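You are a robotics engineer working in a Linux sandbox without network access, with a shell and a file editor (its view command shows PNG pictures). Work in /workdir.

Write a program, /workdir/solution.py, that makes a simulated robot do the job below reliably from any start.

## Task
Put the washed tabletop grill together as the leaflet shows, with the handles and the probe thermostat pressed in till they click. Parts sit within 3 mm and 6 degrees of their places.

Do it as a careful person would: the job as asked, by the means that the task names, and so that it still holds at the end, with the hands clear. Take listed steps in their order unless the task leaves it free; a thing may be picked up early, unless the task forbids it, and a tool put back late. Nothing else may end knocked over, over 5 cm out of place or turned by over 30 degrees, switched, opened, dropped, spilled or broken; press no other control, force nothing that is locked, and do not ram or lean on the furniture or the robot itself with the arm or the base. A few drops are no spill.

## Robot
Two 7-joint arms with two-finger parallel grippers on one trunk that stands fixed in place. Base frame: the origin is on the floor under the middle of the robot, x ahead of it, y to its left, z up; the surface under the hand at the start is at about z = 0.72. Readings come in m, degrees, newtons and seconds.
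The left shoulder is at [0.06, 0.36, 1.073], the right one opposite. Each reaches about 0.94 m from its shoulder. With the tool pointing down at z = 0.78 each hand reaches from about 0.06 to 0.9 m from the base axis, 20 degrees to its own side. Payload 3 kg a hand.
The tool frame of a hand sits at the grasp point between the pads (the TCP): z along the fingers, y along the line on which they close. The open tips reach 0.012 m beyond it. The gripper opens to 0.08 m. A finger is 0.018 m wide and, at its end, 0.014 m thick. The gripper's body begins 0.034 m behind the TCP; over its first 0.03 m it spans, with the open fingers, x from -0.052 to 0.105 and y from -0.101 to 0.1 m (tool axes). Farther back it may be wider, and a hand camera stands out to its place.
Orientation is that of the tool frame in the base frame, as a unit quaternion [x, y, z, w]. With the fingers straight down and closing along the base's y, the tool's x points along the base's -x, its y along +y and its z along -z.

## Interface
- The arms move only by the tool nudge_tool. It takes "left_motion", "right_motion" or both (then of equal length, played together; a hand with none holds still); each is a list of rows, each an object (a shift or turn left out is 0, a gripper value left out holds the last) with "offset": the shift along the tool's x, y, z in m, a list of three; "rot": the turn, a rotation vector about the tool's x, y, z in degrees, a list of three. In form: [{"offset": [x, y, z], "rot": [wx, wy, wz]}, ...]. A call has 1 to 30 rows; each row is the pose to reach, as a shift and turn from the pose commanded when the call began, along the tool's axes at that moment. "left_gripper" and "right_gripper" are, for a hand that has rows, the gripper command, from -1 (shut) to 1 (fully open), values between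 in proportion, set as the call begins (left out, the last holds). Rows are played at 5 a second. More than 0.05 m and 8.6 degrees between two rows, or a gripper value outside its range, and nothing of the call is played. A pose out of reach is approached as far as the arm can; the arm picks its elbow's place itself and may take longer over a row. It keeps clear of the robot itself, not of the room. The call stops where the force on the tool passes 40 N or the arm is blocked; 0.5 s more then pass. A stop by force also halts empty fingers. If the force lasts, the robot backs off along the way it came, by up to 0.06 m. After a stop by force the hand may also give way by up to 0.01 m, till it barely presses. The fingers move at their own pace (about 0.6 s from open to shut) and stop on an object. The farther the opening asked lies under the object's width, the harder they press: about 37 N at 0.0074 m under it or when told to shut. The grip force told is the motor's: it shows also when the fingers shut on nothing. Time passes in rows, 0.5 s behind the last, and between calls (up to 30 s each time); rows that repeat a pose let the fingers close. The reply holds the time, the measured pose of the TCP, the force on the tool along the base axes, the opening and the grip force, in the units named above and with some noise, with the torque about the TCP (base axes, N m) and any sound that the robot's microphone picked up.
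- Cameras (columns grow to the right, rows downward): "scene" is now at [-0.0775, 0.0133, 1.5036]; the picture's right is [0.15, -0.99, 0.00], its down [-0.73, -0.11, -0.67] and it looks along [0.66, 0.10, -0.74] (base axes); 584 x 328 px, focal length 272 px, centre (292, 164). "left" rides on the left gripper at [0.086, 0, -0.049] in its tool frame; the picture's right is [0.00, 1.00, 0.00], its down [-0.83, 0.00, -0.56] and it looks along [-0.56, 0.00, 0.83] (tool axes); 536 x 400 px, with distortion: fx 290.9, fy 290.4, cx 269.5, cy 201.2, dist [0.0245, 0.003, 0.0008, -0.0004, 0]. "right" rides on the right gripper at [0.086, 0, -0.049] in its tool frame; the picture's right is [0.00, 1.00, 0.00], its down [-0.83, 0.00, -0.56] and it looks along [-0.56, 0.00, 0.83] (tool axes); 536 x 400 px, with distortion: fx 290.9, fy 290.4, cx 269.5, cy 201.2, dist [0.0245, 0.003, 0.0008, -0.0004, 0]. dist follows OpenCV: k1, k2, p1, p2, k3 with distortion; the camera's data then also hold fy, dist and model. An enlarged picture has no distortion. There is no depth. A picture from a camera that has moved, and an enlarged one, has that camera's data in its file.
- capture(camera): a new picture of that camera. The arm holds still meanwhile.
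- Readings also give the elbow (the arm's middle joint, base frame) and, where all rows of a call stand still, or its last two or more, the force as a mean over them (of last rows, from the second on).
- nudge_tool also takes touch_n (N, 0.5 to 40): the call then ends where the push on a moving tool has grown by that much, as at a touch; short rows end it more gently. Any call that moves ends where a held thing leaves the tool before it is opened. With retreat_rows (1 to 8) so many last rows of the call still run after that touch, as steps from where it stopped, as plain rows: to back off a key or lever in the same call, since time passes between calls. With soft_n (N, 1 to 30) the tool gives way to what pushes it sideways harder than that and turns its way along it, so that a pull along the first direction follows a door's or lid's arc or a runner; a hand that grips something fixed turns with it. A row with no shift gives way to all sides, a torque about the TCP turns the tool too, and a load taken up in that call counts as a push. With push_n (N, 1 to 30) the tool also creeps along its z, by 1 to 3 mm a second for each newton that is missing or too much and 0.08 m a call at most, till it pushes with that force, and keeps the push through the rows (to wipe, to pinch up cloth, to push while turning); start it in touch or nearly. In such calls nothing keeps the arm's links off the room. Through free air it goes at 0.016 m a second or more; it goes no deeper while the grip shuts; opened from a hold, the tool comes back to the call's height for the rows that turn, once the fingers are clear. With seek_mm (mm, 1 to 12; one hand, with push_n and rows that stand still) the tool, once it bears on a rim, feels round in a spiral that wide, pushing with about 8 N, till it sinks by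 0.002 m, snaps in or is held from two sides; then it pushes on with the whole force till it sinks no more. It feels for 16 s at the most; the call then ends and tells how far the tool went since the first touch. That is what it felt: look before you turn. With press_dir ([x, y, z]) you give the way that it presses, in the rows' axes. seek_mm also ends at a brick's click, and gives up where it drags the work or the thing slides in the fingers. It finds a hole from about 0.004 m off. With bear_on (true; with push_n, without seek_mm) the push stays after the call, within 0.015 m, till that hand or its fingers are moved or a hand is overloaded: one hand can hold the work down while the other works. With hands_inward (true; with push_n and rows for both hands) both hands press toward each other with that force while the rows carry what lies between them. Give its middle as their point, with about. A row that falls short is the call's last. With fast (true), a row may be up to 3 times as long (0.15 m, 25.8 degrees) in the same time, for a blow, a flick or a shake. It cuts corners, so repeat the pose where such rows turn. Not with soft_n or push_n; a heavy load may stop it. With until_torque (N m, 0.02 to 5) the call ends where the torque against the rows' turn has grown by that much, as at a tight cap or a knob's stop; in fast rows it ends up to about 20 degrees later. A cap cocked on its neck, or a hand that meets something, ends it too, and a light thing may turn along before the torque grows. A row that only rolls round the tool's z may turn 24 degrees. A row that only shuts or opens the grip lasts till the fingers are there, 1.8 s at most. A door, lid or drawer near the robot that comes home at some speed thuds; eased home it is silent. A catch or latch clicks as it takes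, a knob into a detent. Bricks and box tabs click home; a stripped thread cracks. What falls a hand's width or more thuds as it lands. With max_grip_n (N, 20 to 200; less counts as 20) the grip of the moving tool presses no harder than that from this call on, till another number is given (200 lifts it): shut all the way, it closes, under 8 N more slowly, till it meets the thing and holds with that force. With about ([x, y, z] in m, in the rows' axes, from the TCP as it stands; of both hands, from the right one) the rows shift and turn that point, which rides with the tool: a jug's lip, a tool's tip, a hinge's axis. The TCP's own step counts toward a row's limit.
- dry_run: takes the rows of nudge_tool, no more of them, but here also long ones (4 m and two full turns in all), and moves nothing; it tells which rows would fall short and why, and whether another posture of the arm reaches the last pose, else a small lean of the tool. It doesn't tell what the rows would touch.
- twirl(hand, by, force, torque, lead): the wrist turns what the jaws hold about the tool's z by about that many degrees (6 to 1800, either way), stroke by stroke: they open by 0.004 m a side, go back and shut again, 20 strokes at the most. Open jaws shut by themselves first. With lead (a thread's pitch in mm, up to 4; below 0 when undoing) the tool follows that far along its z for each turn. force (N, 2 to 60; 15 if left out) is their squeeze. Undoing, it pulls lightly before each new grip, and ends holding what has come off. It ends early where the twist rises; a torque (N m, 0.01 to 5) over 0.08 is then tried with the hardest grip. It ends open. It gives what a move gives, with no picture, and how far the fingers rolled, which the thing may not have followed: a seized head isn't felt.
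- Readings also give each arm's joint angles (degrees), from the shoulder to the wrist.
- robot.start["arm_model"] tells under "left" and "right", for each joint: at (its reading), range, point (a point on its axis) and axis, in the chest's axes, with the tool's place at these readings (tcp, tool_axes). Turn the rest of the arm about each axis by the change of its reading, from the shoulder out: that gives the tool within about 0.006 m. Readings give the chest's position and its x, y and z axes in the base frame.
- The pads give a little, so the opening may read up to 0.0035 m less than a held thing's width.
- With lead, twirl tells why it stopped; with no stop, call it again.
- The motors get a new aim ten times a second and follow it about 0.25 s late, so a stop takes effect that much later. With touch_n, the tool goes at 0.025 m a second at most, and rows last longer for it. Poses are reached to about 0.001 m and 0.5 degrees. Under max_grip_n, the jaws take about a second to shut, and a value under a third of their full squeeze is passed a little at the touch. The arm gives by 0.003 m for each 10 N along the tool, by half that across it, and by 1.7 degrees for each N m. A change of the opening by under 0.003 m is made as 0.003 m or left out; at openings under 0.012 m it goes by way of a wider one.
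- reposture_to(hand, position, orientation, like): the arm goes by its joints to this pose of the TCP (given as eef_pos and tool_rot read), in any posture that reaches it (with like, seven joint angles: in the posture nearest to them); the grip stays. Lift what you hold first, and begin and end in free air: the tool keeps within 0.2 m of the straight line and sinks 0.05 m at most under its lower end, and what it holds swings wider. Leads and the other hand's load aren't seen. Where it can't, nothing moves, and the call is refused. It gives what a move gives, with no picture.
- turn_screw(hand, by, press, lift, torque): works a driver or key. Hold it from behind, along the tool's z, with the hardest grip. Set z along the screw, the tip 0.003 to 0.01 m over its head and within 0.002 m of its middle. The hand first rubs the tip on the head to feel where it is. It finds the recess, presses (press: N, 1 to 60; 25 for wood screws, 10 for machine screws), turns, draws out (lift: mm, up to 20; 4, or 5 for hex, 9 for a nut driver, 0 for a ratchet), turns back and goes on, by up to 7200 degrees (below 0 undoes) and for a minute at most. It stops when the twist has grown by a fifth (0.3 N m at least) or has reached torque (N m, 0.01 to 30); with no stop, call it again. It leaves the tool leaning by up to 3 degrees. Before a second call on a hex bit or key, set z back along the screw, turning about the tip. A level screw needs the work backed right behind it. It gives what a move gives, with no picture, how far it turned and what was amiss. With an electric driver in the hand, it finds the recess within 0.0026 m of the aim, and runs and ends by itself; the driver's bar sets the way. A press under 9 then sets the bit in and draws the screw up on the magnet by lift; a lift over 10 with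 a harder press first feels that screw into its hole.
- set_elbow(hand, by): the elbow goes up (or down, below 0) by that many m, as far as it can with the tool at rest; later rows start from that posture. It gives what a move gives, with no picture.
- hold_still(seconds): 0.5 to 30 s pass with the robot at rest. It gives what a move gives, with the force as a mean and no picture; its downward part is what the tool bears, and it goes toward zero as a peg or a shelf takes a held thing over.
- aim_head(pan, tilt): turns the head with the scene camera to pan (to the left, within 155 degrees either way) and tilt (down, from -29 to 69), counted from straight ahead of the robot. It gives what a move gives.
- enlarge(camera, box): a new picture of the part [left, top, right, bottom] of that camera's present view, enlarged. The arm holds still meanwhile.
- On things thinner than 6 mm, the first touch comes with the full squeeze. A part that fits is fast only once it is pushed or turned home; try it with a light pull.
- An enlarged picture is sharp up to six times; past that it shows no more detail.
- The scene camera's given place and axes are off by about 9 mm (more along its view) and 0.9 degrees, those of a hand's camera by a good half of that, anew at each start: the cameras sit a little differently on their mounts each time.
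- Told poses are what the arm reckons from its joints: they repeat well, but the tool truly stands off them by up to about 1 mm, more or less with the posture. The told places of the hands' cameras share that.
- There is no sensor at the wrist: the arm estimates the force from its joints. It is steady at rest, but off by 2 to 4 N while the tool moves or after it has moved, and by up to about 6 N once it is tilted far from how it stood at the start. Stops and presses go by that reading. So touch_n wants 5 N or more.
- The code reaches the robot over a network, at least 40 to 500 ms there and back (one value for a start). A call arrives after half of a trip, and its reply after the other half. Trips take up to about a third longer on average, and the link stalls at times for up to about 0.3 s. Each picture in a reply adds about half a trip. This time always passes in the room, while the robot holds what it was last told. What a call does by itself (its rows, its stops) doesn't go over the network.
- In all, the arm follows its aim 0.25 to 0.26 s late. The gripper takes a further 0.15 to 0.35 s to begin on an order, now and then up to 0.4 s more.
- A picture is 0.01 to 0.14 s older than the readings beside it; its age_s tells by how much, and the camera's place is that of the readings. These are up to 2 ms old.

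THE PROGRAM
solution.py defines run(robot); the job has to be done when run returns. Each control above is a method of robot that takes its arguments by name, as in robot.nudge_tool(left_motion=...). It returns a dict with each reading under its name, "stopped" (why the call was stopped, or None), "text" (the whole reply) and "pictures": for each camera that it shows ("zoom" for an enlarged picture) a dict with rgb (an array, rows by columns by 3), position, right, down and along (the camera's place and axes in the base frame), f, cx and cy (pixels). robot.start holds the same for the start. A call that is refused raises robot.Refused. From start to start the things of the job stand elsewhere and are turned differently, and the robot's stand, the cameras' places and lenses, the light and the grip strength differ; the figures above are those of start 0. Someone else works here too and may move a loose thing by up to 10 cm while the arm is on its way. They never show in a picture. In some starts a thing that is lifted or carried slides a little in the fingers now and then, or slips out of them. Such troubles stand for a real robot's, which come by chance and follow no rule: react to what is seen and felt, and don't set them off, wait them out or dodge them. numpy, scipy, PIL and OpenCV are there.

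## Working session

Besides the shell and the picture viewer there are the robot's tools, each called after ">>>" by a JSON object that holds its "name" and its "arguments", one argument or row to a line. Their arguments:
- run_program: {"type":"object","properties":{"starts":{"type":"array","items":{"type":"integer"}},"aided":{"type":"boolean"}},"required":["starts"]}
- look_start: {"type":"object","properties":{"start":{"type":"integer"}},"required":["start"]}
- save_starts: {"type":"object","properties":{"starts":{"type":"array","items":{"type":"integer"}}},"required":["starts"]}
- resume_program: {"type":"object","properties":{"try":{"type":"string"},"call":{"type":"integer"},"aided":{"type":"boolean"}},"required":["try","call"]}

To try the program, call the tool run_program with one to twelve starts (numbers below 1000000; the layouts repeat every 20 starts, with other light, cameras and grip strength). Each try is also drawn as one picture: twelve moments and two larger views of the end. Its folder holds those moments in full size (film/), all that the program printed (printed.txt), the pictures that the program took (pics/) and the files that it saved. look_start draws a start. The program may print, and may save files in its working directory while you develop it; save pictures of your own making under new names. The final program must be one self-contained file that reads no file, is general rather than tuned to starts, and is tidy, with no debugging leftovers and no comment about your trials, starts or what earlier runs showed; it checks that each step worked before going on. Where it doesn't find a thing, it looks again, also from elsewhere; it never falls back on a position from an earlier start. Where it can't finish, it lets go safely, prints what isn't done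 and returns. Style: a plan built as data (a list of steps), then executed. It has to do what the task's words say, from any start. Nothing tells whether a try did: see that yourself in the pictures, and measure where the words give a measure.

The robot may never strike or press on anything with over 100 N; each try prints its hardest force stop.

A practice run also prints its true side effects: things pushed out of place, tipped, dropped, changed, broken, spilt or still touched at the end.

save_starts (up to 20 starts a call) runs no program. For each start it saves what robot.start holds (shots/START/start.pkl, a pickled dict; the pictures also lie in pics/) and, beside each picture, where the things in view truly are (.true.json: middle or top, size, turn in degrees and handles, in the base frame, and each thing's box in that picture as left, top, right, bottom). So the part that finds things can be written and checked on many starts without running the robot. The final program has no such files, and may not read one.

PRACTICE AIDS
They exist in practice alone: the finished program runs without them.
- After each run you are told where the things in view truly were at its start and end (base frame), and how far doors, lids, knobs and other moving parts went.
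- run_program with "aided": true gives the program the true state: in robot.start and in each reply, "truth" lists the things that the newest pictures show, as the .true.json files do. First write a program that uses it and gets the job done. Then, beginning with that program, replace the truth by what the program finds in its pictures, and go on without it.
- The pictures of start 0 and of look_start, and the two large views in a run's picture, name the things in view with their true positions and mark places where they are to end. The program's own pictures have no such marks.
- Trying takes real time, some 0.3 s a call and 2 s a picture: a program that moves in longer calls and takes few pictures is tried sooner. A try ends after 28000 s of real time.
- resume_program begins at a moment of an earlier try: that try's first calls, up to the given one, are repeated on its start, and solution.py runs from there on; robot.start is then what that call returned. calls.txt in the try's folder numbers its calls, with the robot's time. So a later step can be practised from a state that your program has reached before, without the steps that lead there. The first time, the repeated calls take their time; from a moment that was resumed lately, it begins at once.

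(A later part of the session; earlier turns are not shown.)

```bash
cd /workdir; cat src/a_head.py src/b_shape.py src/c_parts.py
```

```text
"""Assembles the tabletop grill shown on the leaflet.

Every part is known by its shape. The hand cameras find it on the table, measure it in the fingers and measure the
place where it belongs; the steps of the leaflet are the list PLAN at the end of this file.
Lengths are in metres and angles in degrees, except that shapes and their places are given in millimetres.
"""
import functools
import itertools
import re
from dataclasses import dataclass, field

import cv2
import numpy as np
from scipy.linalg import block_diag
from scipy.ndimage import gaussian_filter1d
from scipy.spatial.transform import Rotation

MM = 0.001
X, Y, Z = np.eye(3)
OPEN = 80.0             # the widest opening of a hand, mm
TABLE_HEIGHT = 0.72


class Trouble(Exception):
    """A step did not go as planned."""


class Lost(Trouble):
    """A part is not where it should be."""

    def __init__(self, part, how):
        super().__init__("the %s %s" % (part.kind.name, how))
        self.part = part


# ---------------------------------------------------------------------------------------------------------- poses

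def turn(x=0.0, y=0.0, z=0.0):
    """The pose of a pure turn, given as a rotation vector in degrees."""
    pose = np.eye(4)
    pose[:3, :3] = cv2.Rodrigues(np.radians([float(x), float(y), float(z)]))[0]
    return pose


def shift(x=0.0, y=0.0, z=0.0):
    pose = np.eye(4)
    pose[:3, 3] = x, y, z
    return pose


def mm(x=0.0, y=0.0, z=0.0):
    return shift(x * MM, y * MM, z * MM)


def inv(pose):
    out = np.eye(4)
    out[:3, :3] = pose[:3, :3].T
    out[:3, 3] = -pose[:3, :3].T @ pose[:3, 3]
    return out


def apply(pose, points):
    return np.asarray(points) @ pose[:3, :3].T + pose[:3, 3]


def unit(v):
    return v / np.maximum(np.linalg.norm(v, axis=-1, keepdims=True), 1e-12)


def as_pose(step):
    """The pose for six numbers: a shift and a rotation vector in radians."""
    return shift(*step[:3]) @ turn(*np.degrees(step[3:6]))


def as_step(pose):
    return np.r_[pose[:3, 3], Rotation.from_matrix(pose[:3, :3]).as_rotvec()]


def apart(a, b):
    """The distance and the angle between two poses."""
    step = as_step(inv(a) @ b)
    return np.linalg.norm(step[:3]), np.degrees(np.linalg.norm(step[3:]))


def heading(pose):
    return np.degrees(np.arctan2(pose[1, 0], pose[0, 0]))


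def lean(pose):
    return np.degrees(np.arccos(np.clip(abs(pose[2, 2]), 0, 1)))


def spread(x, y, z, roll, pitch, yaw, about=np.eye(4)):
    """How far a pose may be off: millimetres along, and degrees round, the axes of a frame given in that pose."""
    axes, point = about[:3, :3], about[:3, 3]
    steps = np.block([[axes, np.cross(point, axes.T).T], [np.zeros((3, 3)), axes]])
    return steps * np.r_[np.array([x, y, z]) * MM, np.radians([roll, pitch, yaw])]


def around(centre, radius):
    """Points that span the room round a centre."""
    return np.array(centre) + radius * np.vstack([np.eye(3), -np.eye(3)]) * (1, 1, 0.4)


def turns(*angles):
    return [turn(z=angle) for angle in angles]


DOWN = turn(y=180)


# --------------------------------------------------------------------------------------------------------- shapes

class Shape:
    """A rigid thing as points along its edges, and convex solids that hide what lies behind them.

    An edge with a radius stands for a round rod or a rounded corner, of which only the outline shows. An edge may
    have a side that is known to be the brighter one.
    """
    SIDES = 10

    def __init__(self, spacing=2.5):
        self.spacing = spacing
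        self.edges = []
        self.planes = np.zeros((0, self.SIDES, 4))
        self.frame = np.zeros((0, 3))
        self.filling = np.zeros((0, 3))

    def add(self, points, tangents, radius=0.0, faces=((0, 0, 0), (0, 0, 0)), bright=(0, 0, 0), glare=0, mark=0):
        rows = np.zeros((len(points), 18))
        rows[:, 0:3], rows[:, 3:6], rows[:, 6] = points * MM, tangents, radius * MM
        rows[:, 7:13], rows[:, 13:16], rows[:, 16], rows[:, 17] = np.ravel(faces), bright, glare, mark
        self.edges = np.vstack([self.edges, rows]) if len(self.edges) else rows

    def line(self, a, b, **look):
        a, b = np.array(a, float), np.array(b, float)
        length = np.linalg.norm(b - a)
        count = max(int(length / self.spacing + 0.37), min(3, int(length + 0.37)), 1)
        self.add(a + np.outer((np.arange(count) + 0.5) / count, b - a), unit(b - a), **look)

    def loop(self, corners, inside=0, **look):
        """A closed flat outline; inside is 1 where it encloses something brighter and -1 for something darker."""
        corners = np.array(corners, float)
        for a, b in zip(corners, np.roll(corners, -1, 0)):
            inward, along = corners.mean(0) - a, unit(b - a)
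            self.line(a, b, bright=inside * unit(inward - along * (inward @ along)), **look)

    def rectangle(self, xs, ys, z, **look):
        self.loop([(xs[0], ys[0], z), (xs[1], ys[0], z), (xs[1], ys[1], z), (xs[0], ys[1], z)], **look)

    def circle(self, centre, size, axis=Z, inside=0, **look):
        u = unit(np.cross(axis, Y))
        v = np.cross(axis, u)
        count = max(12, int(np.pi * size / self.spacing + 0.37))
        angle = np.arange(count)[:, None] * 2 * np.pi / count
        outward = np.cos(angle) * u + np.sin(angle) * v
        self.add(np.array(centre) + outward * size / 2, np.cross(axis, outward), bright=-inside * outward, **look)

    def prism(self, outline, depth):
        """A solid: a flat convex outline swept along the vector depth."""
        outline, depth = np.array(outline, float) * MM, np.array(depth, float) * MM
        corners = np.vstack([outline, outline + depth])
        normals = unit(np.vstack([np.cross(np.roll(outline, -1, 0) - outline, depth), -depth, depth]))
        anchors = np.vstack([outline, outline[0], outline[0] + depth])
        normals *= np.sign(np.sum(normals * (anchors - corners.mean(0)), 1, keepdims=True))
        planes = np.c_[normals, np.sum(normals * anchors, 1)]
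        self.planes = np.concatenate([self.planes, planes[np.arange(self.SIDES) % len(planes)][None]])
        bottom, top = np.split(corners, 2)
        for a, b in zip([*bottom, *top, *bottom], [*np.roll(bottom, 1, 0), *np.roll(top, 1, 0), *top]):
            self.frame = np.vstack([self.frame, np.linspace(a, b, int(np.linalg.norm(b - a) / 0.008) + 2)])
        self.filling = np.vstack([self.filling, 0.6 * corners + 0.4 * corners.mean(0)])

    def block(self, xs, ys, zs):
        self.prism([(xs[0], ys[0], zs[0]), (xs[1], ys[0], zs[0]), (xs[1], ys[1], zs[0]), (xs[0], ys[1], zs[0])],
                   (0, 0, zs[1] - zs[0]))

    def rod(self, a, b, size, **look):
        a, b = np.array(a, float), np.array(b, float)
        along = unit(b - a)
        u = unit(np.cross(along, X if abs(along[0]) < 0.9 else Y))
        angle = np.arange(8)[:, None] * np.pi / 4
        self.prism(a + size / 2 * (np.cos(angle) * u + np.sin(angle) * np.cross(along, u)), b - a)
        self.line(a, b, radius=size / 2, **look)

    def box(self, xs, ys, zs, rounding=0.0, **look):
        """A solid box with its twelve edges."""
        self.block(*[(low + 0.3 * rounding, high - 0.3 * rounding) for low, high in (xs, ys, zs)])
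        inner = np.array([xs, ys, zs], float) + (rounding, -rounding)
        for axis, i, j in itertools.product(range(3), range(2), range(2)):
            u, v = (axis + 1) % 3, (axis + 2) % 3
            ends = np.zeros((2, 3))
            ends[:, axis], ends[:, u], ends[:, v] = inner[axis], inner[u, i], inner[v, j]
            faces = np.eye(3)[u] * (2 * i - 1), np.eye(3)[v] * (2 * j - 1)
            self.line(*ends, radius=rounding, faces=faces, **look)

    def outline(self, eye):
        """The edges as they face an eye in the shape's frame: points, tangents, brighter sides and marks."""
        e = self.edges
        sharp = e[e[:, 6] == 0]
        parts = [np.c_[sharp[:, 0:6], sharp[:, 13:16], sharp[:, 17]]]
        e = e[e[:, 6] > 0]
        ray = eye - e[:, 0:3]
        ray -= e[:, 3:6] * np.sum(ray * e[:, 3:6], 1, keepdims=True)
        sine = np.minimum(e[:, 6:7] / np.maximum(np.linalg.norm(ray, axis=1, keepdims=True), 1e-9), 1)
        for side in (1, -1):
            outward = side * np.cross(e[:, 3:6], unit(ray)) * np.sqrt(1 - sine ** 2) + unit(ray) * sine
            shows = (np.sum(outward * e[:, 7:10], 1) >= 0) & (np.sum(outward * e[:, 10:13], 1) >= 0)
            rows = np.c_[e[:, 0:3] + outward * e[:, 6:7], e[:, 3:6], -outward * e[:, 16:17], e[:, 17]]
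            parts.append(rows[shows])
        rows = np.vstack(parts)
        return rows[:, 0:3], rows[:, 3:6], rows[:, 6:9], rows[:, 9]

    def hides(self, eye, points, margin):
        """Which of the points, given in the shape's frame, are hidden from the eye by the solids grown by margin."""
        if not len(self.planes) or not len(points) or self.beside(np.vstack([eye, points])):
            return np.zeros(len(points), bool)
        normals = self.planes[..., :3]
        room = (self.planes[..., 3] + margin - normals @ eye)[..., None]
        rate = normals @ (points - eye).T
        rate[np.abs(rate) < 1e-12] = 1e-12
        at = room / rate
        enters = np.where(rate < 0, at, 0).max(1)
        leaves = np.where(rate > 0, at, 1).min(1)
        return (enters < leaves).any(0)

    def bounds(self):
        return np.array([self.frame.min(0), self.frame.max(0)])

    @property
    def middle(self):
        return self.bounds.mean(0)

    def beside(self, points):
        """Whether all the points lie beyond one side of the shape's bounds."""
        return np.any(points.min(0) > self.bounds[1] + MM) or np.any(points.max(0) < self.bounds[0] - MM)

    def distance(self, points, most):
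        """How far the nearest of the points, given in the shape's frame, is from the solids; below zero within."""
        points = points[np.all((points > self.bounds[0] - most) & (points < self.bounds[1] + most), 1)]
        return (self.planes[..., :3] @ points.T - self.planes[..., 3:]).max(1).min(initial=most)


def room_between(bodies, others, most=0.02):
    """The least distance between two lists of (shape, pose), as far as it is under most."""
    for (a, pose_a), (b, pose_b) in itertools.product(bodies, others):
        relative = inv(pose_a) @ pose_b
        most = min(most, a.distance(apply(relative, b.frame), max(most, 0)),
                   b.distance(apply(inv(relative), a.frame), max(most, 0)))
    return most


def housing_shape():
    s = Shape(3)
    s.rectangle((-78, 78), (-118, 118), 62)
    s.rectangle((-78, 78), (-118, 118), 38.2)
    s.rectangle((84.85, 93.15), (-121.5, 121.5), 62, inside=-1)
    s.rectangle((-97, -81), (-16, 16), 62, inside=-1)
    s.loop([(-100, -39, 9.4), (-100, 39, 9.4), (-100, 39, 34.1), (-100, -39, 34.1)])
    s.box((-104, -100), (-108, -68), (10, 38))
    s.circle((-104, -88, 24), 8, axis=X)
    s.block((-80, 80), (-120, 120), (4, 38))
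    for side in (1, -1):
        s.line((-93, 140 * side, 62), (93, 140 * side, 62))
        s.line((100 * side, -133, 62), (100 * side, 133, 62))
        s.block((-96, 96), sorted((118 * side, 140 * side)), (4, 62))
        s.block(sorted((78 * side, 100 * side)), (-136, 136), (4, 62))
        s.rectangle((-66.5, 76.5), (124.85 * side, 133.15 * side), 62, inside=-1)
        s.block((-48, 48), sorted((140 * side, 164 * side)), (38, 50))
        s.line((-48, 164 * side, 50), (48, 164 * side, 50))
        s.rod((12 * side, -74, 38), (12 * side, -74, 50), 6)
        s.circle((12 * side, -74, 53), 3.2)
        for end in (1, -1):
            s.line((48 * end, 140 * side, 50), (48 * end, 164 * side, 50))
            s.circle((34 * end, 153 * side, 50), 8.5, inside=-1)
            s.rod((55 * end, 95 * side, 38), (55 * end, 95 * side, 52), 8)
            s.circle((55 * end, 95 * side, 55), 4.8)
    return s


def chute_shape():
    s = Shape(1.5)
    s.block((-9, 9), (-20, 20), (24, 26))
    s.block((-5.1, 5.1), (-13, 13), (0, 24))
    s.rectangle((-9, 9), (-20, 20), 26, inside=1)
    s.rectangle((-5.3, 5.3), (-16.3, 16.3), 26, inside=-1)
    s.rectangle((-9, 9), (-20, 20), 24)
    s.rectangle((-5.1, 5.1), (-13, 13), 0)
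    for i, j in itertools.product((1, -1), repeat=2):
        s.line((5.1 * i, 13 * j, 0), (7 * i, 15 * j, 24))
    return s


def reflector_shape():
    s = Shape(3)
    s.block((-70, 70), (-110, 110), (0, 1.3))
    s.box((-1.5, 1.5), (-20, 20), (1.3, 19))
    s.rectangle((-70, 70), (-110, 110), 11)
    s.rectangle((-68, 68), (-108, 108), 11)
    s.rectangle((-70, 70), (-110, 110), 0)
    for side in (1, -1):
        s.block(sorted((70 * side, 68 * side)), (-110, 110), (0, 11))
        s.block((-70, 70), sorted((110 * side, 108 * side)), (0, 11))
        s.circle((12 * side, -74, 1.3), 9.2, mark=1)
        for end in (1, -1):
            s.circle((55 * side, 95 * end, 1.3), 10.8)
    return s


def insulator_shape():
    s = Shape(1.5)
    s.rod((0, 0, 0), (0, 0, 26), 18)
    for z in (0, 26):
        s.circle((0, 0, z), 18, inside=z > 0)
        s.circle((0, 0, z), 9, inside=-1)
    return s


def element_shape():
    s = Shape(2)
    s.box((-22, 22), (-12, 12), (0, 22))
    s.box((-11.7, 11.7), (147.5, 155.6), (0, 8.2))
    s.rod((-20, 153.4, 12.1), (20, 153.4, 12.1), 6.6, glare=-1)
    for side, x in ((1, 30.3), (-1, -34.1)):
        s.circle((12 * side, 0, 22), 7.4, inside=-1)
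        s.rod((12 * side, 12, 12.1), (12 * side, 20, 12.1), 6.6, glare=-1)
        s.rod((17 * side, 27.2, 12.1), (26 * side, 32.9, 12.1), 6.6, glare=-1)
        s.rod((x, 47, 12.1), (x, 137, 12.1), 6.6, glare=-1)
    return s


def plate_shape():
    s = Shape(3)
    s.block((-79.5, 81), (-120, 120), (10, 14))
    s.box((77, 81), (-120, 120), (10, 26))
    s.loop([(-72, 0, 14), (-50.7, 12.3, 14), (-50.7, -12.3, 14)], inside=1, mark=1)
    for side in (1, -1):
        s.box((-81, -77), sorted((12 * side, 120 * side)), (10, 26))
        s.box((-77, 77), sorted((116 * side, 120 * side)), (10, 26))
    return s


def handle_shape():
    s = Shape(2)
    s.box((-43, 43), (-8, 8), (34, 46), rounding=2.5, glare=-1)
    for side in (1, -1):
        s.rod((34 * side, 0, 12), (34 * side, 0, 34), 14, glare=-1)
        s.circle((34 * side, 0, 12), 14, inside=-1)
        s.block((34 * side - 2, 34 * side + 2), (-2, 2), (0, 12))
    return s


def side_guard_shape():
    s = Shape(2)
    s.prism([(-70, -1, 0), (70, -1, 0), (70, -1, 62), (-15, -1, 62), (-70, -1, 30)], (0, 2, 0))
    s.box((1, 13), (-1, 1), (62, 70), mark=1)
    s.box((63, 70), (-1, 1), (62, 70), mark=1)
    for y in (1, -1):
        for a, b in (((70, 20), (70, 62)), ((63, 62), (13, 62)), ((1, 62), (-15, 62)), ((-15, 62), (-70, 30)),
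                     ((-70, 30), (-70, 20))):
            s.line((a[0], y, a[1]), (b[0], y, b[1]))
    return s


def back_guard_shape():
    s = Shape(2.5)
    s.block((-120, 120), (-1, 1), (0, 70))
    for y in (1, -1):
        s.line((-120, y, 70), (120, y, 70))
        for x in (120, -120):
            s.line((x, y, 20), (x, y, 70), mark=1)
    return s


def warmer_shape():
    s = Shape(3)
    s.block((-23, 23), (-139, 139), (10, 11.5))
    for side in (1, -1):
        s.box(sorted((23 * side, 21.5 * side)), (-139, 139), (10, 20))
        s.box((-23, 23), sorted((139 * side, 137.5 * side)), (0, 11.5), mark=1)
    return s


def thermostat_shape():
    s = Shape(2)
    s.box((-60, 0), (-20, 20), (0, 28), rounding=4, glare=-1)
    s.rod((0, 0, 14), (33, 0, 14), 5)
    s.rod((-35.8, 0, 28), (-35.8, 0, 35.7), 30.3, glare=1)
    s.circle((-35.8, 0, 36.2), 29.8, inside=1, mark=1)
    s.rectangle((-35.8, -23.2), (-1.8, 1.8), 36.4, inside=-1, mark=1)
    return s


def cup_shape():
    s = Shape(2)
    s.block((-27, 48.4), (-35.3, 35.3), (0.8, 2.7))
    s.box((-31.4, -27.7), (-44, 44), (0, 26), rounding=0.8, glare=-1)
    s.box((-51.5, -29), (-10.7, 10.7), (14, 22.3), rounding=3, glare=-1, mark=1)
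    s.line((49.5, -30, 19.5), (49.5, 30, 19.5), radius=0.5, faces=(X, Z), glare=-1)
    s.line((48, -30, 2), (48, 30, 2), radius=2, faces=(X, -Z), glare=-1)
    for side in (1, -1):
        s.block((-27, 48.4), sorted((35.2 * side, 35.8 * side)), (2, 19.4))
        s.block(sorted((11.5 + 36.8 * side, 11.5 + 37.3 * side)), (-34, 34), (2, 19.4))
        s.line((-20, 34.9 * side, 19.7), (44, 34.9 * side, 19.7), bright=side * Y)
        s.line((11.5 + 36.5 * side, -30, 19.7), (11.5 + 36.5 * side, 30, 19.7), bright=side * X)
        s.line((-20, 36.5 * side, 19.5), (44, 36.5 * side, 19.5), radius=0.5, faces=(side * Y, Z), glare=-1)
        s.line((-20, 35 * side, 2), (44, 35 * side, 2), radius=2, faces=(side * Y, -Z), glare=-1)
        s.line((44, 31 * side, 3), (44, 31 * side, 19), radius=6, faces=(side * Y, X), glare=-1)
    return s


@functools.cache
def finger_shape(gap):
    """Both fingers in the tool's frame, at an opening in whole millimetres."""
    s = Shape(3)
    for side in (1, -1):
        near = gap / 2
        s.block((-9, 9), sorted((near * side, (near + 14) * side)), (-7, 12))
        s.prism([(-10.5, (near + y) * side, z) for y, z in ((1, -7), (15, -7), (28, -34), (6, -34))], (21, 0, 0))
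    return s


def palm_shape():
    """The gripper's body, the box on its one side, the camera on its stalk, and the wrist."""
    s = Shape()
    s.prism([(-20, -101, -33.5), (20, -101, -33.5), (33, -101, -110), (-33, -101, -110)], (0, 202, 0))
    s.block((-53, -20), (-18, 18), (-88, -44.5))
    s.block((68, 105), (-16, 16), (-88, -48.5))
    s.prism([(25, -7, -90), (70, -7, -62), (70, -7, -85), (25, -7, -112)], (0, 14, 0))
    s.block((-68, 68), (-68, 68), (-260, -107))
    return s


def surroundings_shape():
    """The table and the leaflet's stand behind the rack, in the housing's frame."""
    s = Shape()
    s.block((-300, 300), (-700, 700), (-20, 0))
    s.prism([(237, -310, 0), (400, -310, 270), (400, -310, 0)], (0, 450, 0))
    return s


def pad_shape():
    """The outline of the black pads of the open hand, as its own camera sees them."""
    s = Shape(1)
    for side in (1, -1):
        near, far = (OPEN / 2 + 2.5) * side, (OPEN / 2 + 8.28) * side
        s.line((9.46, near, 8.52), (9.46, far - 0.7 * side, 8.52), bright=Z)
        s.line((9.46, far, 7.5), (9.46, far, -5.27), bright=side * Y)
        s.line((8.5, far, -5.27), (-9.46, far, -5.27), bright=side * Y)
        s.line((-9.46, near, -5.27), (-9.46, far - side, -5.27), bright=-X)
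    return s


HOUSING, PADS, PALM, SURROUNDINGS = housing_shape(), pad_shape(), palm_shape(), surroundings_shape()
```

```bash
cd /workdir; cat src/d_vision.py
```

```text
# --------------------------------------------------------------------------------------------------------- vision

class View:
    """A picture without distortion. Its camera's told pose is mended by the shared array mount."""

    def __init__(self, picture, mount=None, blockers=()):
        self.rgb = np.ascontiguousarray(picture["rgb"])
        self.smooth = cv2.GaussianBlur(self.rgb.astype(np.float32), (0, 0), 0.7)
        self.focal = picture["f"]
        self.centre = np.array([picture["cx"], picture["cy"]]) - 0.5
        self.size = np.array(self.rgb.shape[1::-1])
        u, _, v = np.linalg.svd(np.c_[picture["right"], picture["down"], picture["along"]])
        self.told = shift(*picture["position"])
        self.told[:3, :3] = u @ v
        self.mount = np.eye(4) if mount is None else mount
        self.blockers = list(blockers)
        self.usual = float(np.median(self.smooth[::3, ::3].max(2)))
        grain = cv2.Sobel(self.smooth, cv2.CV_32F, 1, 0, scale=1 / 8)
        self.grain = max(float(np.percentile(np.linalg.norm(grain[::3, ::3], axis=2), 30)), 0.3)

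    @property
    def pose(self):
        return self.told @ self.mount

    def project(self, points):
        local = apply(inv(self.pose), points)
        return self.focal * local[..., :2] / np.maximum(local[..., 2:], 1e-3) + self.centre

    def shows(self, points, border=4, others=()):
        """Which points lie in the picture and are hidden by nothing that is known."""
        pixels = self.project(points)
        seen = np.all((pixels > border) & (pixels < self.size - 1 - border), -1)
        for shape, pose in self.blockers + list(others):
            back = inv(pose)
            seen[seen] = ~shape.hides(apply(back, self.pose[:3, 3]), apply(back, points[seen]), 0.4 * MM)
        return seen

    def sample(self, pixels, image=None):
        pixels = pixels.astype(np.float32)
        image = self.smooth if image is None else image
        return cv2.remap(image, pixels[..., 0], pixels[..., 1], cv2.INTER_LINEAR, borderMode=cv2.BORDER_REPLICATE)

    def colours(self, points):
        return self.sample(self.project(np.reshape(points, (1, -1, 3))))[0]

    def ground(self, pixels, height):
        """Where the rays through the pixels meet a level plane."""
        pixels = np.atleast_2d(pixels)
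        rays = np.c_[(pixels - self.centre) / self.focal, np.ones(len(pixels))] @ self.pose[:3, :3].T
        return self.pose[:3, 3] + rays * ((height - self.pose[2, 3]) / np.minimum(rays[:, 2:], -0.05))


class Edges:
    """The edges of a shape that a view should show, and the picture's contrast across each of them.

    Offsets are counted in pixels, or in steps of FINEST where the pixels are finer than the shapes are exact.
    """
    STEP, FINEST = 0.5, 0.4 * MM

    def __init__(self, view, shape, pose, reach, others=()):
        to_camera = inv(view.pose) @ pose
        eye = inv(to_camera)[:3, 3]
        points, tangents, bright, marks = shape.outline(eye)
        seen = np.linalg.norm(np.cross(unit(points - eye), tangents), axis=1) > 0.25
        seen[seen] = view.shows(apply(pose, points[seen]), others=others)
        seen[seen] = ~shape.hides(eye, points[seen], -0.12 * MM)
        self.index, self.count = np.flatnonzero(seen), int(seen.sum())
        points, tangents, bright, self.marks = points[seen], tangents[seen], bright[seen], marks[seen]
        self.pixels = view.project(apply(pose, points))
        along = unit(view.project(apply(pose, points + tangents * 1e-4)) - self.pixels)
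        self.normals = along[:, ::-1] * (-1, 1)
        local = apply(to_camera, points)
        coarse = np.maximum(self.FINEST * view.focal / local[:, 2:], 1)
        pull = np.c_[self.normals, -np.sum(self.normals * local[:, :2], 1) / local[:, 2]]
        pull *= view.focal / local[:, 2:] / coarse
        self.by_camera = -np.c_[pull, np.cross(local, pull)]
        pull = pull @ to_camera[:3, :3]
        self.by_pose = np.c_[pull, np.cross(points, pull)]
        self.polarity = np.sign(np.round(np.sum(pull * bright, 1), 6))
        self.floor = 1.2 * view.grain + 0.8
        self.offsets = np.arange(-int(reach / self.STEP) - 1, int(reach / self.STEP) + 2) * self.STEP
        self.contrast = np.zeros((self.count, len(self.offsets)))
        if self.count:
            across = np.r_[self.offsets - self.STEP, self.offsets[-2:] + self.STEP]
            line = self.pixels[:, None] + across[:, None] * (coarse * self.normals)[:, None]
            colour = sum(view.sample(line + k * (coarse * along)[:, None]) for k in (-1.5, 0, 1.5)) / 3
            change = (colour[:, 2:] - colour[:, :-2]) / (2 * self.STEP)
            self.contrast = np.linalg.norm(change, axis=2)
            self.contrast[change.sum(2) * self.polarity[:, None] < 0] = 0

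    def response(self):
        return self.contrast ** 2 / (self.contrast ** 2 + (2.5 * self.floor) ** 2)

    def nearest(self, width):
        """For each edge point the offset of the best edge near it, in pixels, and how clear that edge is."""
        c = self.contrast
        peaks = (c[:, 1:-1] >= c[:, :-2]) & (c[:, 1:-1] > c[:, 2:]) & (c[:, 1:-1] > self.floor)
        merit = peaks * np.sqrt(c[:, 1:-1]) * np.exp(-0.5 * (self.offsets[1:-1] / width) ** 2)
        rows, best = np.arange(self.count), merit.argmax(1) + 1
        left, top, right = (c[rows, best + k] for k in (-1, 0, 1))
        part = np.clip(0.5 * (left - right) / np.minimum(left - 2 * top + right, -1e-6), -0.5, 0.5)
        return self.offsets[best] + part * self.STEP, peaks.any(1) * self.response()[rows, best]

    def weigh(self, width):
        """Offsets, and weights for them that fade where an edge lies farther off than width."""
        offsets, clear = self.nearest(width)
        return offsets, clear / (1 + (2 * offsets / width) ** 2) ** 2


@dataclass
class Fit:
    pose: np.ndarray
    score: float
    count: int


def coarse_fit(shape, pose, views, doubt, others):
    """The pose within the doubt at which the edges meet the most contrast."""
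    rng = np.random.default_rng(0)
    probes = [Edges(view, shape, pose, 0, others) for view in views]
    reaches = [min(2.5 * np.percentile(np.linalg.norm(e.by_pose @ doubt, axis=1), 90) + 3, 70) if e.count else 0
               for e in probes]
    if max(reaches) < 5:
        return pose
    found = [Edges(view, shape, pose, max(reaches), others) for view in views]
    response = np.vstack([e.response() for e in found])
    slopes = np.vstack([e.by_pose for e in found]) @ doubt / Edges.STEP
    keep = np.linspace(0, len(response) - 1, min(len(response), 400)).astype(int)
    response, slopes = response[keep], slopes[keep]
    response -= gaussian_filter1d(response, 12, axis=1, mode="nearest") * 0.7
    middle, rows = response.shape[1] // 2, np.arange(len(response))
    steps = np.vstack([np.zeros(6), rng.normal(size=(3000, 6)) * 1.1])
    for blur, scatter in zip(np.geomspace(max(max(reaches) / 8, 1.2), 1.2, 5), np.geomspace(0.4, 0.04, 5)):
        blurred = gaussian_filter1d(response, blur, axis=1, mode="nearest")
        at = np.clip(np.rint(steps @ slopes.T).astype(int) + middle, 0, 2 * middle)
        merit = blurred[rows, at].mean(1) * (1 - 0.004 * np.sum(steps ** 2, 1))
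        best = steps[np.argsort(-merit)[:25]]
        steps = np.vstack([best, np.repeat(best, 40, 0) + rng.normal(size=(1000, 6)) * scatter])
    return pose @ as_pose(doubt @ best[0])


def fit(shape, pose, views, doubt, others=()):
    """Fits a shape's edges to the views, beginning at a pose that may be off by the doubt."""
    start, trust = pose, np.linalg.inv(doubt @ doubt.T)
    pose = coarse_fit(shape, pose, views, doubt, others)
    for width in (3.0, 2.0, 1.5, 1.2, 1.0, 1.0):
        matrix, vector = trust.copy(), -trust @ as_step(inv(start) @ pose)
        hits, marks = [], []
        for view in views:
            edges = Edges(view, shape, pose, 2 * width + 0.5, others)
            offsets, weights = edges.weigh(width)
            weights *= min(1, 100 / max(edges.count, 1))
            matrix += edges.by_pose.T @ (edges.by_pose * weights[:, None])
            vector += edges.by_pose.T @ (weights * offsets)
            hits.append(edges.nearest(width)[1] * np.exp(-(offsets / 1.3) ** 4))
            marks.append(edges.marks > 0)
        pose = pose @ as_pose(np.linalg.solve(matrix, vector))
    hits, marks = np.concatenate(hits), np.concatenate(marks)
    weights = 1 + marks * 0.3 * len(hits) / max(marks.sum(), 8)
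    return Fit(pose, hits @ weights / max(weights.sum(), 30), len(hits))


def edge_maps(view, centre, half, step):
    """For the picture laid flat on a level grid: how well edges answer in 24 directions, by their sign or not."""
    axis = (np.arange(4 * half + 2) - 2 * half - 0.5) * step / 2
    pixels = view.project(np.stack([*np.meshgrid(axis, axis), np.zeros((len(axis),) * 2)], -1) + centre)
    inside = np.all((pixels > 2) & (pixels < view.size - 3), -1)
    pitch = step / 2 * view.focal / np.linalg.norm(view.pose[:3, 3] - centre)
    flat = view.sample(pixels, cv2.GaussianBlur(view.smooth, (0, 0), max(0.4 * pitch, 0.3)))
    dx, dy = (cv2.Sobel(flat, cv2.CV_32F, k, 1 - k, scale=1 / 8 / pitch) for k in (1, 0))
    dx, dy, power, *double = (cv2.resize(inside * image.sum(2), None, fx=0.5, fy=0.5, interpolation=cv2.INTER_AREA)
                              for image in (dx, dy, dx * dx + dy * dy, dx * dx - dy * dy, 2 * dx * dy))
    double = double / (power + (1.5 + 1.5 * view.grain) ** 2)

    @functools.cache
    def answer(signed, sector):
        angle = sector * np.pi / 12
        edge = np.maximum(double[0] * np.cos(2 * angle) + double[1] * np.sin(2 * angle), 0).astype(np.float32)
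        if signed:
            edge *= dx * np.cos(angle) + dy * np.sin(angle) > 0
        return cv2.GaussianBlur(edge, (0, 0), 0.8) - 0.7 * cv2.blur(edge, (13, 13))
    return answer


def search(view, shape, rest, centre, radius, grid, sweep=360.0, keep=5):
    """Candidates for a shape's pose, found by sliding the edges that show from above over the picture laid flat.

    rest is the shape's pose on its support. It is turned about the upright through the sweep, in degrees, and moved
    within the radius round the centre; grid is the step in millimetres.
    """
    points, tangents, bright, _ = shape.outline(apply(inv(rest), Z))
    eyes = [apply(inv(rest), (x, y, 1)) for x, y in itertools.product((0.2, -0.2), repeat=2)]
    used = sum(shape.hides(eye, points, -0.12 * MM) for eye in eyes) <= 1
    points, tangents, bright = apply(rest, points), tangents @ rest[:3, :3].T, bright @ rest[:3, :3].T
    used = np.flatnonzero(used & (abs(tangents[:, 2]) < 0.7))
    used = used[np.linspace(0, len(used) - 1, min(len(used), 130)).astype(int)]
    points, tangents, bright = points[used], tangents[used], bright[used]
    signed = np.linalg.norm(bright[:, :2], axis=1) > 0.3
    facing = np.where(signed, np.arctan2(bright[:, 1], bright[:, 0]), np.arctan2(tangents[:, 0], -tangents[:, 1]))
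    sides = np.where(abs(tangents[:, 0]) > abs(tangents[:, 1]), points[:, 1] > 0, 2 + (points[:, 0] > 0))

    step, extent = grid * MM, np.linalg.norm(points[:, :2], axis=1).max()
    inner, margin = int(radius / step), int(extent / step) + 2
    levels = np.rint((points[:, 2].max() - points[:, 2]) / (3.5 * step)).astype(int)
    maps = {level: edge_maps(view, centre + Z * points[levels == level, 2].mean(), inner + margin, step)
            for level in set(levels)}

    size, turns = 2 * inner + 1, int(np.radians(sweep) * extent / (1.6 * step)) + 1
    best, best_yaw = np.full((size, size), -1, np.float32), np.zeros((size, size))
    for yaw in ((np.arange(turns) + 0.5) / turns - 0.5) * sweep:
        offsets = np.rint(apply(turn(z=yaw), points)[:, :2] / step).astype(int) + margin
        sectors = np.rint((facing + np.radians(yaw)) * 12 / np.pi).astype(int) % np.where(signed, 24, 12)
        sums = np.zeros((4, size, size), np.float32)
        for (i, j), side, level, sign, sector in zip(offsets, sides, levels, signed, sectors):
            sums[side] += maps[level](sign, sector)[j:j + size, i:i + size]
        total = np.sqrt(np.maximum(sums, 0)).sum(0)
        best_yaw[total > best] = yaw
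        np.maximum(best, total, out=best)
    rows, columns = np.nonzero((best == cv2.dilate(best, np.ones((7, 7)))) & (best > 0))
    order = np.argsort(-best[rows, columns])[:keep]
    return [shift(*centre) @ shift((i - inner) * step, (j - inner) * step) @ turn(z=best_yaw[j, i]) @ rest
            for j, i in zip(rows[order], columns[order])]


def sight_pads(view):
    """Shifts a hand camera's mount so that the pads appear where they are; returns the share of edges that agree."""
    starts = [view.tool @ mm(*offset) for offset in itertools.product((-7, 0, 7), repeat=3)]
    best = max((fit(PADS, start, [view], spread(3, 3, 3, 0.1, 0.1, 0.2)) for start in starts), key=lambda f: f.score)
    view.mount[:] = inv(view.told) @ view.tool @ inv(best.pose) @ view.pose
    return best.score


def calibrate(pad_view, shape, pose, doubt, views, sightings):
    """Finds how a camera truly sits on its hand, from a view of the pads and views of one standing shape.

    sightings are the shape's poses as each view alone gives them. The views' shared mount is changed in place.
    Returns the shape's pose, a factor for the focal length and the least share of edges that agree in a view.
    """
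    mount, start, factor = pad_view.mount, pose, 1.0
    told = [view.told for view in (pad_view, *views)]
    for view, sighting in zip(views, sightings):
        view.told = pose @ inv(sighting) @ view.told
    views = [pad_view, *views]
    allowed = np.diag(block_diag(doubt, spread(6, 6, 8, 1, 1, 1), 0.005, spread(0.1, 0.1, 0.1, 0.15, 0.15, 0.15),
                                 *[spread(0.6, 0.6, 0.6, 0.08, 0.08, 0.08)] * len(sightings)))
    for width in (3.0, 3.0, 2.0, 2.0, 1.5, 1.2, 1.0, 1.0):
        state = np.concatenate([as_step(inv(start) @ pose), as_step(mount), [factor - 1]]
                               + [as_step(inv(first) @ view.told) for first, view in zip(told, views)])
        matrix, vector, agree = np.diag(allowed ** -2), -state / allowed ** 2, []
        for i, view in enumerate(views):
            edges = Edges(view, shape, pose, 2 * width + 0.5) if i else Edges(view, PADS, view.tool, 2 * width + 0.5)
            offsets, weights = edges.weigh(width)
            slopes = np.zeros((edges.count, len(allowed)))
            slopes[:, 0:6] = edges.by_pose * (i > 0)
            slopes[:, 6:12] = slopes[:, 13 + 6 * i:19 + 6 * i] = edges.by_camera
            slopes[:, 12] = np.sum((edges.pixels - view.centre) * edges.normals, 1)
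            matrix += 4 * slopes.T @ (slopes * weights[:, None])
            vector += 4 * slopes.T @ (weights * offsets)
            agree.append(np.mean(weights > 0.2))
        step = np.linalg.solve(matrix, vector)
        pose, mount[:], factor = pose @ as_pose(step[0:6]), mount @ as_pose(step[6:12]), factor * (1 + step[12])
        for i, view in enumerate(views):
            view.told = view.told @ as_pose(step[13 + 6 * i:19 + 6 * i])
            view.focal *= 1 + step[12]
    strays = max(apart(first, view.told)[0] for first, view in zip(told, views))
    return pose, factor, min(agree) if strays < 3 * MM else 0.0
```

```bash
cd /workdir; cat src/e_arm.py src/f_kinds.py
```

```text
# ----------------------------------------------------------------------------------------------------------- arms

class Camera:
    """A camera on a carrier: a hand, or for the head camera the robot's base."""

    def __init__(self, robot, name, carrier):
        self.robot, self.name = robot, name
        self.first = View(robot.start["pictures"][name])
        self.place = inv(carrier) @ self.first.told
        self.mount = np.eye(4)
        self.focal_scale = 1.0

    def picture(self, carrier, points=None, most=5.0):
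        frame = self.first.size
        low, high = np.zeros(2), frame.astype(float)
        if points is not None:
            local = apply(inv(carrier @ self.place @ self.mount), points)
            pixels = self.first.focal * local[:, :2] / np.maximum(local[:, 2:], 0.02) + self.first.centre
            pixels = np.clip(pixels, low, high)
            size = frame * np.clip(np.max((np.ptp(pixels, axis=0) + 10) / frame), 1 / most, 1)
            low = np.clip((pixels.min(0) + pixels.max(0) - size) / 2, 0, frame - size)
            high = low + size
        box = [int(round(v)) for v in (*low, *high)]
        view = View(self.robot.enlarge(camera=self.name, box=box)["pictures"]["zoom"], self.mount)
        view.focal *= self.focal_scale
        return view


class Arm:
    """One arm with its hand and camera. Moves are given as poses of the tool in the base frame."""
    ROW_SHIFT, ROW_TURN = 0.044, 7.8

    def __init__(self, robot, name):
        self.robot, self.name = robot, name
        self.side = 1 if name == "left" else -1
        self.reply = robot.start
        model = robot.start["arm_model"][name]
        chest = shift(*robot.start["chest position"])
        chest[:3, :3] = np.array(robot.start["chest axes"]).T
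        tool = shift(*model["tcp"])
        tool[:3, :3] = Rotation.from_matrix(np.array(model["tool_axes"]).T).as_matrix()
        self.rest_tool = chest @ tool
        self.rest_angles = np.array(model["at"])
        self.points = apply(chest, model["point"])
        self.axes = unit(np.array(model["axis"])) @ chest[:3, :3].T
        self.limits = np.array(model["range"])
        self.camera = Camera(robot, name, self.pose)
        self.aim = None                 # the commanded pose, while the tool is pressed away from it
        self.load = None                # the part in the fingers
        self.grip = None                # its pose in the tool's frame
        self.clicked = False
        self.home = shift(0.42, 0.46 * self.side, 1.02) @ DOWN

    # kinematics

    def forward(self, angles):
        """The tool's pose, and the points and axes of the joints."""
        moved, points, axes = np.eye(4), np.zeros((7, 3)), np.zeros((7, 3))
        for i, change in enumerate(np.radians(angles - self.rest_angles)):
            points[i], axes[i] = moved[:3, :3] @ self.points[i] + moved[:3, 3], moved[:3, :3] @ self.axes[i]
            joint = np.eye(4)
            joint[:3, :3] = cv2.Rodrigues(self.axes[i] * change)[0]
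            joint[:3, 3] = self.points[i] - joint[:3, :3] @ self.points[i]
            moved = moved @ joint
        return moved @ self.rest_tool, points, axes

    def solve(self, pose):
        """The joint angles that reach a pose with the elbow straight up, or None."""
        towards = pose[:3, 3] - 0.2 * pose[:3, 2] - self.points[0]
        if np.linalg.norm(towards) > 0.83:
            return None
        swing = np.degrees(np.arctan2(towards[1], towards[0])) * self.axes[0, 2]
        angles = np.array([swing, 20.0, 0.0, 110.0, 0.0, 50.0, 0.0])
        reached, _, axes = self.forward(angles)
        rest = Rotation.from_matrix(pose[:3, :3] @ reached[:3, :3].T).as_quat()
        angles[6] = np.degrees(2 * np.arctan2(rest[:3] @ axes[6], rest[3]))
        free = [0, 1, 3, 4, 5, 6]
        for _ in range(30):
            reached, points, axes = self.forward(angles)
            error = np.r_[pose[:3, 3] - reached[:3, 3], cv2.Rodrigues(pose[:3, :3] @ reached[:3, :3].T)[0].ravel()]
            if np.linalg.norm(error) < 2e-4:
                middle = self.limits[6].mean()
                angles[6] = (angles[6] - middle + 180) % 360 - 180 + middle
                return angles
            slopes = np.c_[np.cross(axes, reached[:3, 3] - points), axes].T[:, free]
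            step = np.degrees(slopes.T @ np.linalg.solve(slopes @ slopes.T + 1e-5 * np.eye(6), error))
            angles[free] += step * min(1, 30 / np.abs(step).max())
            angles[3] = max(angles[3], 29.0)
        return None

    def strain(self, pose):
        """How awkward a pose is: near zero where it is easy, infinite where it is not to be used."""
        angles = self.solve(pose)
        if angles is None:
            return np.inf
        room = np.minimum(angles - self.limits[:, 0], self.limits[:, 1] - angles)
        margins = np.array([room.min() - 6, (angles[3] - 38) * 0.8, angles[5] - 12, (115 - abs(angles[4])) * 0.6])
        return np.inf if margins.min() < 0 else float(np.sum((np.maximum(25 - margins, 0) / 12) ** 2))

    # readings

    @property
    def pose(self):
        pose = shift(*self.reply[self.name + "_eef_pos"])
        pose[:3, :3] = Rotation.from_quat(self.reply[self.name + "_tool_rot"]).as_matrix()
        return pose

    @property
    def angles(self):
        return np.array(self.reply[self.name + "_joint angles"])

    @property
    def force(self):
        return np.array(self.reply[self.name + "_wrist_force"])

    @property
    def opening(self):
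        return self.reply[self.name + "_finger_gap"] / MM

    @property
    def squeezes(self):
        return self.reply[self.name + "_gripper_force"] > 5

    def bodies(self, tool, gap=None):
        """The hand at a pose, with what it holds."""
        hand = [(finger_shape(round(self.opening if gap is None else gap)), tool), (PALM, tool)]
        return hand + ([(self.load.kind.shape, tool @ self.grip)] if self.load else [])

    def limbs(self):
        """The upper arm and the forearm where they are now."""
        shape, points = Shape(1000), self.forward(self.angles)[1] / MM
        shape.rod(points[1], points[3], 150)
        shape.rod(points[3], points[5], 130)
        return shape, np.eye(4)

    # moves

    def note(self, reply):
        """Takes in the reply to a move; returns why the move was stopped, if it was."""
        self.reply, self.aim = reply, None
        self.clicked |= bool(re.search(r"heard:.*(snap|click)", reply["text"]))
        if self.load:
            self.load.pose = self.pose @ self.grip
            if "left the tool" in (reply["stopped"] or ""):
                part, self.load = self.load, None
                raise Lost(part, "slipped out of the fingers")
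        return reply["stopped"]

    def play(self, poses, gap=None, **options):
        """Plays one call of rows; returns why it was stopped, if it was."""
        back = inv(self.pose if self.aim is None else self.aim)
        steps = [as_step(back @ pose) for pose in poses]
        options[self.name + "_motion"] = [{"offset": s[:3].tolist(), "rot": np.degrees(s[3:]).tolist()} for s in steps]
        if gap is not None:
            options[self.name + "_gripper"] = float(np.clip(2 * gap / OPEN - 1, -1, 1))
        stopped = self.note(self.robot.nudge_tool(**options))
        pressed = np.linalg.norm(self.force) > 9 and apart(self.pose, poses[-1])[0] < 0.015
        if pressed and not stopped and "push_n" not in options:
            self.aim = poses[-1]
        return stopped

    def pace(self, path, speed=1.0):
        """Rows along a list of poses, which begin and end gently."""
        path = [self.pose] + list(path)
        steps = [as_step(inv(a) @ b) for a, b in zip(path, path[1:])]
        sizes = [max(np.linalg.norm(s[:3]) / self.ROW_SHIFT, np.degrees(np.linalg.norm(s[3:])) / self.ROW_TURN, 1e-6)
                 for s in steps]
        marks = np.r_[0, np.cumsum(sizes)] / speed
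        count = int(np.ceil(marks[-1] + 1))
        strides = np.ones(count)
        strides[[0, -1]] = 0.5
        poses = []
        for at in np.cumsum(strides) / strides.sum() * marks[-1]:
            i = min(np.searchsorted(marks, at, "right") - 1, len(steps) - 1)
            poses.append(path[i] @ as_pose(steps[i] * (at - marks[i]) / (marks[i + 1] - marks[i])))
        return poses

    def go(self, *path, speed=1.0, gap=None, rest=1, **options):
        """Moves along straight pieces through the poses; returns why it was stopped, if it was."""
        poses = self.pace(path, speed) + [path[-1]] * rest
        while poses:
            count = len(poses) if len(poses) <= 30 and self.short_turn(poses) else 20
            part, poses = poses[:count], poses[count:]
            stopped = self.play(part, gap, **options)
            if stopped:
                return stopped
            distance, angle = apart(self.pose, part[-1])
            if poses and (distance > 0.004 or angle > 0.5):
                if distance > 0.02 or angle > 5:
                    return "fell short"
                poses.insert(0, part[-1])
        return None

    def short_turn(self, poses):
        return max(apart(self.pose, pose)[1] for pose in poses) < 170

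    def move(self, *path, **options):
        """Like go, for a way that has to be free."""
        stopped = self.go(*path, **options)
        if stopped:
            raise Trouble("the %s hand could not go on (%s)" % (self.name, stopped))

    def settle(self, pose):
        """Goes gently to a pose, and once more if the joints have stuck short of it."""
        for _ in range(2):
            self.move(pose, speed=0.3)
            distance, angle = apart(self.pose, pose)
            if distance < 1 * MM and angle < 0.6:
                break

    def feel(self, pose, force, stride=1.2):
        """Creeps to a pose, by so many millimetres a row, till it is there or the push has grown by the force."""
        return self.go(pose, speed=stride * MM / self.ROW_SHIFT, touch_n=force)

    def seek(self, direction, force):
        """Feels round for the opening that the held part has missed, and pushes it in."""
        self.play([self.pose] * 3, push_n=force, seek_mm=4, press_dir=(direction @ self.pose[:3, :3]).tolist())

    def set_gap(self, gap):
        self.play([self.pose] * 4, gap)

    def route(self, pose, height):
        """A path at a height from over the tool to over a pose, on which the wrist turns as its joints allow."""
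        start, goal = self.solve(self.pose), self.solve(pose)
        if goal is None:
            raise Trouble("a pose is out of the %s arm's reach" % self.name)
        start = self.angles if start is None else start
        a, b = self.pose[:3, 3], pose[:3, 3]
        a, b = np.r_[a[:2], max(a[2], height)], np.r_[b[:2], max(b[2], height)]
        first, last = (inv(self.forward(angles)[0]) @ end for angles, end in ((start, self.pose), (goal, pose)))
        path = []
        for share in np.linspace(0, 1, 9):
            between = self.forward(start + (goal - start) * share)[0]
            between = between @ as_pose(as_step(first) * (1 - share) + as_step(last) * share)
            between[:3, 3] = a + (b - a) * share
            path.append(between)
        return path

    def raise_elbow(self):
        """Brings the elbow back up if it has swung to a side."""
        angles = self.solve(self.pose)
        if angles is None:
            return
        if np.linalg.norm(self.forward(angles)[1][3] - self.forward(self.angles)[1][3]) > 0.06:
            self.note(self.robot.set_elbow(hand=self.name, by=0.2))

    # pictures

    def viewpoint(self, target, bearing, slant, distance, roll=0.0):
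        """The tool pose from which the camera looks at a target, along a bearing and a slant from straight down."""
        eye = shift(*target) @ turn(z=bearing) @ turn(y=-slant) @ turn(z=90) @ turn(x=180) @ turn(z=roll)
        return eye @ shift(z=-distance) @ inv(self.camera.place @ self.camera.mount)

    def picture(self, points=None):
        """An enlarged picture that takes in the points, or the camera's whole view."""
        view = self.camera.picture(self.pose, points)
        view.tool = view.told @ inv(self.camera.place)
        view.blockers = [(finger_shape(round(self.opening)), view.tool)]
        return view


# ---------------------------------------------------------------------------------------------------------- kinds

@dataclass(eq=False)
class Hold:
    """The tool's pose in a part's frame, the part's width there, and how wide the hand opens round it."""
    pose: np.ndarray
    width: float
    opening: int
    cost: float


def holds(point, yaws, width, opening, tilts=(0,), roll=0, cost=0.0):
    """Holds at a point. At yaw 0 the fingers close along the part's y; a tilt above 0 raises the camera."""
    return [Hold(mm(*point) @ turn(z=yaw) @ DOWN @ turn(x=roll) @ turn(y=tilt), width, opening,
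                 cost + abs(tilt - tilts[0]) / 12) for yaw, tilt in itertools.product(yaws, tilts)]


@dataclass(eq=False)
class Kind:
    name: str
    shape: Shape
    holds: list
    tone: tuple                                                 # least and most brightness, and most colour
    grid: float                                                 # the step at which pictures are searched, mm
    count: int = 1
    twins: list = field(default_factory=lambda: turns(0))       # turns after which it is the same
    rests: list = field(default_factory=lambda: [np.eye(4)])    # how it may lie on a level top
    slack: tuple = (0,)                                         # angles by which the closing fingers may right it
    reach_down: float = 0.0                                     # how far past the hold the tips feel for it, mm
    speed: float = 1.0


DARK, GREY, WHITE, MIRROR = (0.15, 0.7, 0.55), (0.35, 1.7, 0.52), (0.72, 3.0, 0.5), (0.15, 1.1, 1.0)
TILTS, WIDE_TILTS = (0, 15, -15), (0, 15, -15, 30, -30)
HALF_TURN = turns(0, 180)
IN_RACK = [turn(x=3), turn(x=-3)]
SLACK, GUARD_SLACK = (0, 6, -6, 11, -11), (0, 4, -4, 8, -8, 12, -12, 16, -16, 20, -20)

CHUTE = Kind(
    "grease chute", chute_shape(),
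    holds((0, 0, 30), [90], 18, 28, WIDE_TILTS) + holds((0, 0, 30), [0], 40, 48, WIDE_TILTS, cost=1),
    GREY, 1.0, twins=HALF_TURN)
REFLECTOR = Kind(
    "heat reflector", reflector_shape(), holds((0, 0, 17), [90, -90], 3, 20, TILTS), GREY, 2.0, slack=SLACK, speed=0.7)
INSULATOR = Kind(
    "insulator", insulator_shape(),
    holds((0, 0, 28), [0], 18, 26, TILTS) + holds((0, 0, 29.5), [0], 18, 26, (30, -30), cost=3)
    + holds((-5, 0, 21), [0], 18, 30, [-47], cost=3) + holds((0, -10, 13), [0], 26, 36, roll=-90, cost=2),
    WHITE, 1.0, count=4, rests=[np.eye(4), mm(z=9) @ turn(y=90)],
    twins=[yaw @ end for yaw in turns(*range(0, 360, 15)) for end in (np.eye(4), mm(z=26) @ turn(x=180))])
ELEMENT = Kind(
    "heating element", element_shape(),
    holds((0, 0, 17), [90, -90], 44, 54, TILTS) + holds((30.3, 90, 16), [90, -90], 6.6, 18, TILTS, cost=8)
    + holds((-34.1, 90, 16), [90, -90], 6.6, 18, TILTS, cost=8),
    DARK, 1.5, slack=SLACK, speed=0.7)
PLATE = Kind(
    "cooking plate", plate_shape(),
    holds((80, 0, 24.7), [-90], 5.5, 14, roll=12) + holds((80, 0, 24.7), [90], 5.5, 14, roll=-12),
    DARK, 2.5, reach_down=7, speed=0.5)
HANDLE = Kind(
    "carrying handle", handle_shape(), holds((0, 0, 42), [0], 16, 26, TILTS), DARK, 1.5, count=2, twins=HALF_TURN)
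SIDE_GUARD = Kind(
    "sloped splash guard", side_guard_shape(),
    holds((25, 0, 61), [0, 180], 2, 10, WIDE_TILTS) + holds((-10, 0, 60), [0, 180], 2, 10, WIDE_TILTS, cost=1),
    MIRROR, 1.5, count=2, rests=IN_RACK, slack=GUARD_SLACK, speed=0.8)
BACK_GUARD = Kind(
    "long splash guard", back_guard_shape(), holds((0, 0, 69), [0], 2, 10, WIDE_TILTS),
    MIRROR, 2.0, twins=HALF_TURN, rests=IN_RACK, slack=GUARD_SLACK, speed=0.8)
WARMER = Kind(
    "bun warmer", warmer_shape(),
    holds((0, 0, 18), [90], 46, 54, WIDE_TILTS) + holds((0, 45, 18), [90, -90], 46, 54, WIDE_TILTS, cost=3)
    + holds((0, 85, 18), [90, -90], 46, 54, WIDE_TILTS, cost=9),
    GREY, 2.0, twins=HALF_TURN, slack=SLACK, speed=0.8)
THERMOSTAT = Kind(
    "probe thermostat", thermostat_shape(),
    holds((-36, 0, 18), [180], 40, 52, (20, 10, 0, 30)) + holds((-40, 0, 18), [0], 40, 52, (0, -15), cost=3),
    GREY, 1.5)
CUP = Kind(
    "grease cup", cup_shape(),
    holds((-46, 0, 20), [180], 21.5, 34, (25, 12, 35)) + holds((-43.5, 0, 22), [180], 21.5, 34, cost=3)
    + holds((-46, 0, 22), [0], 21.5, 34, (-22, 0), cost=4),
    DARK, 2.0)
```

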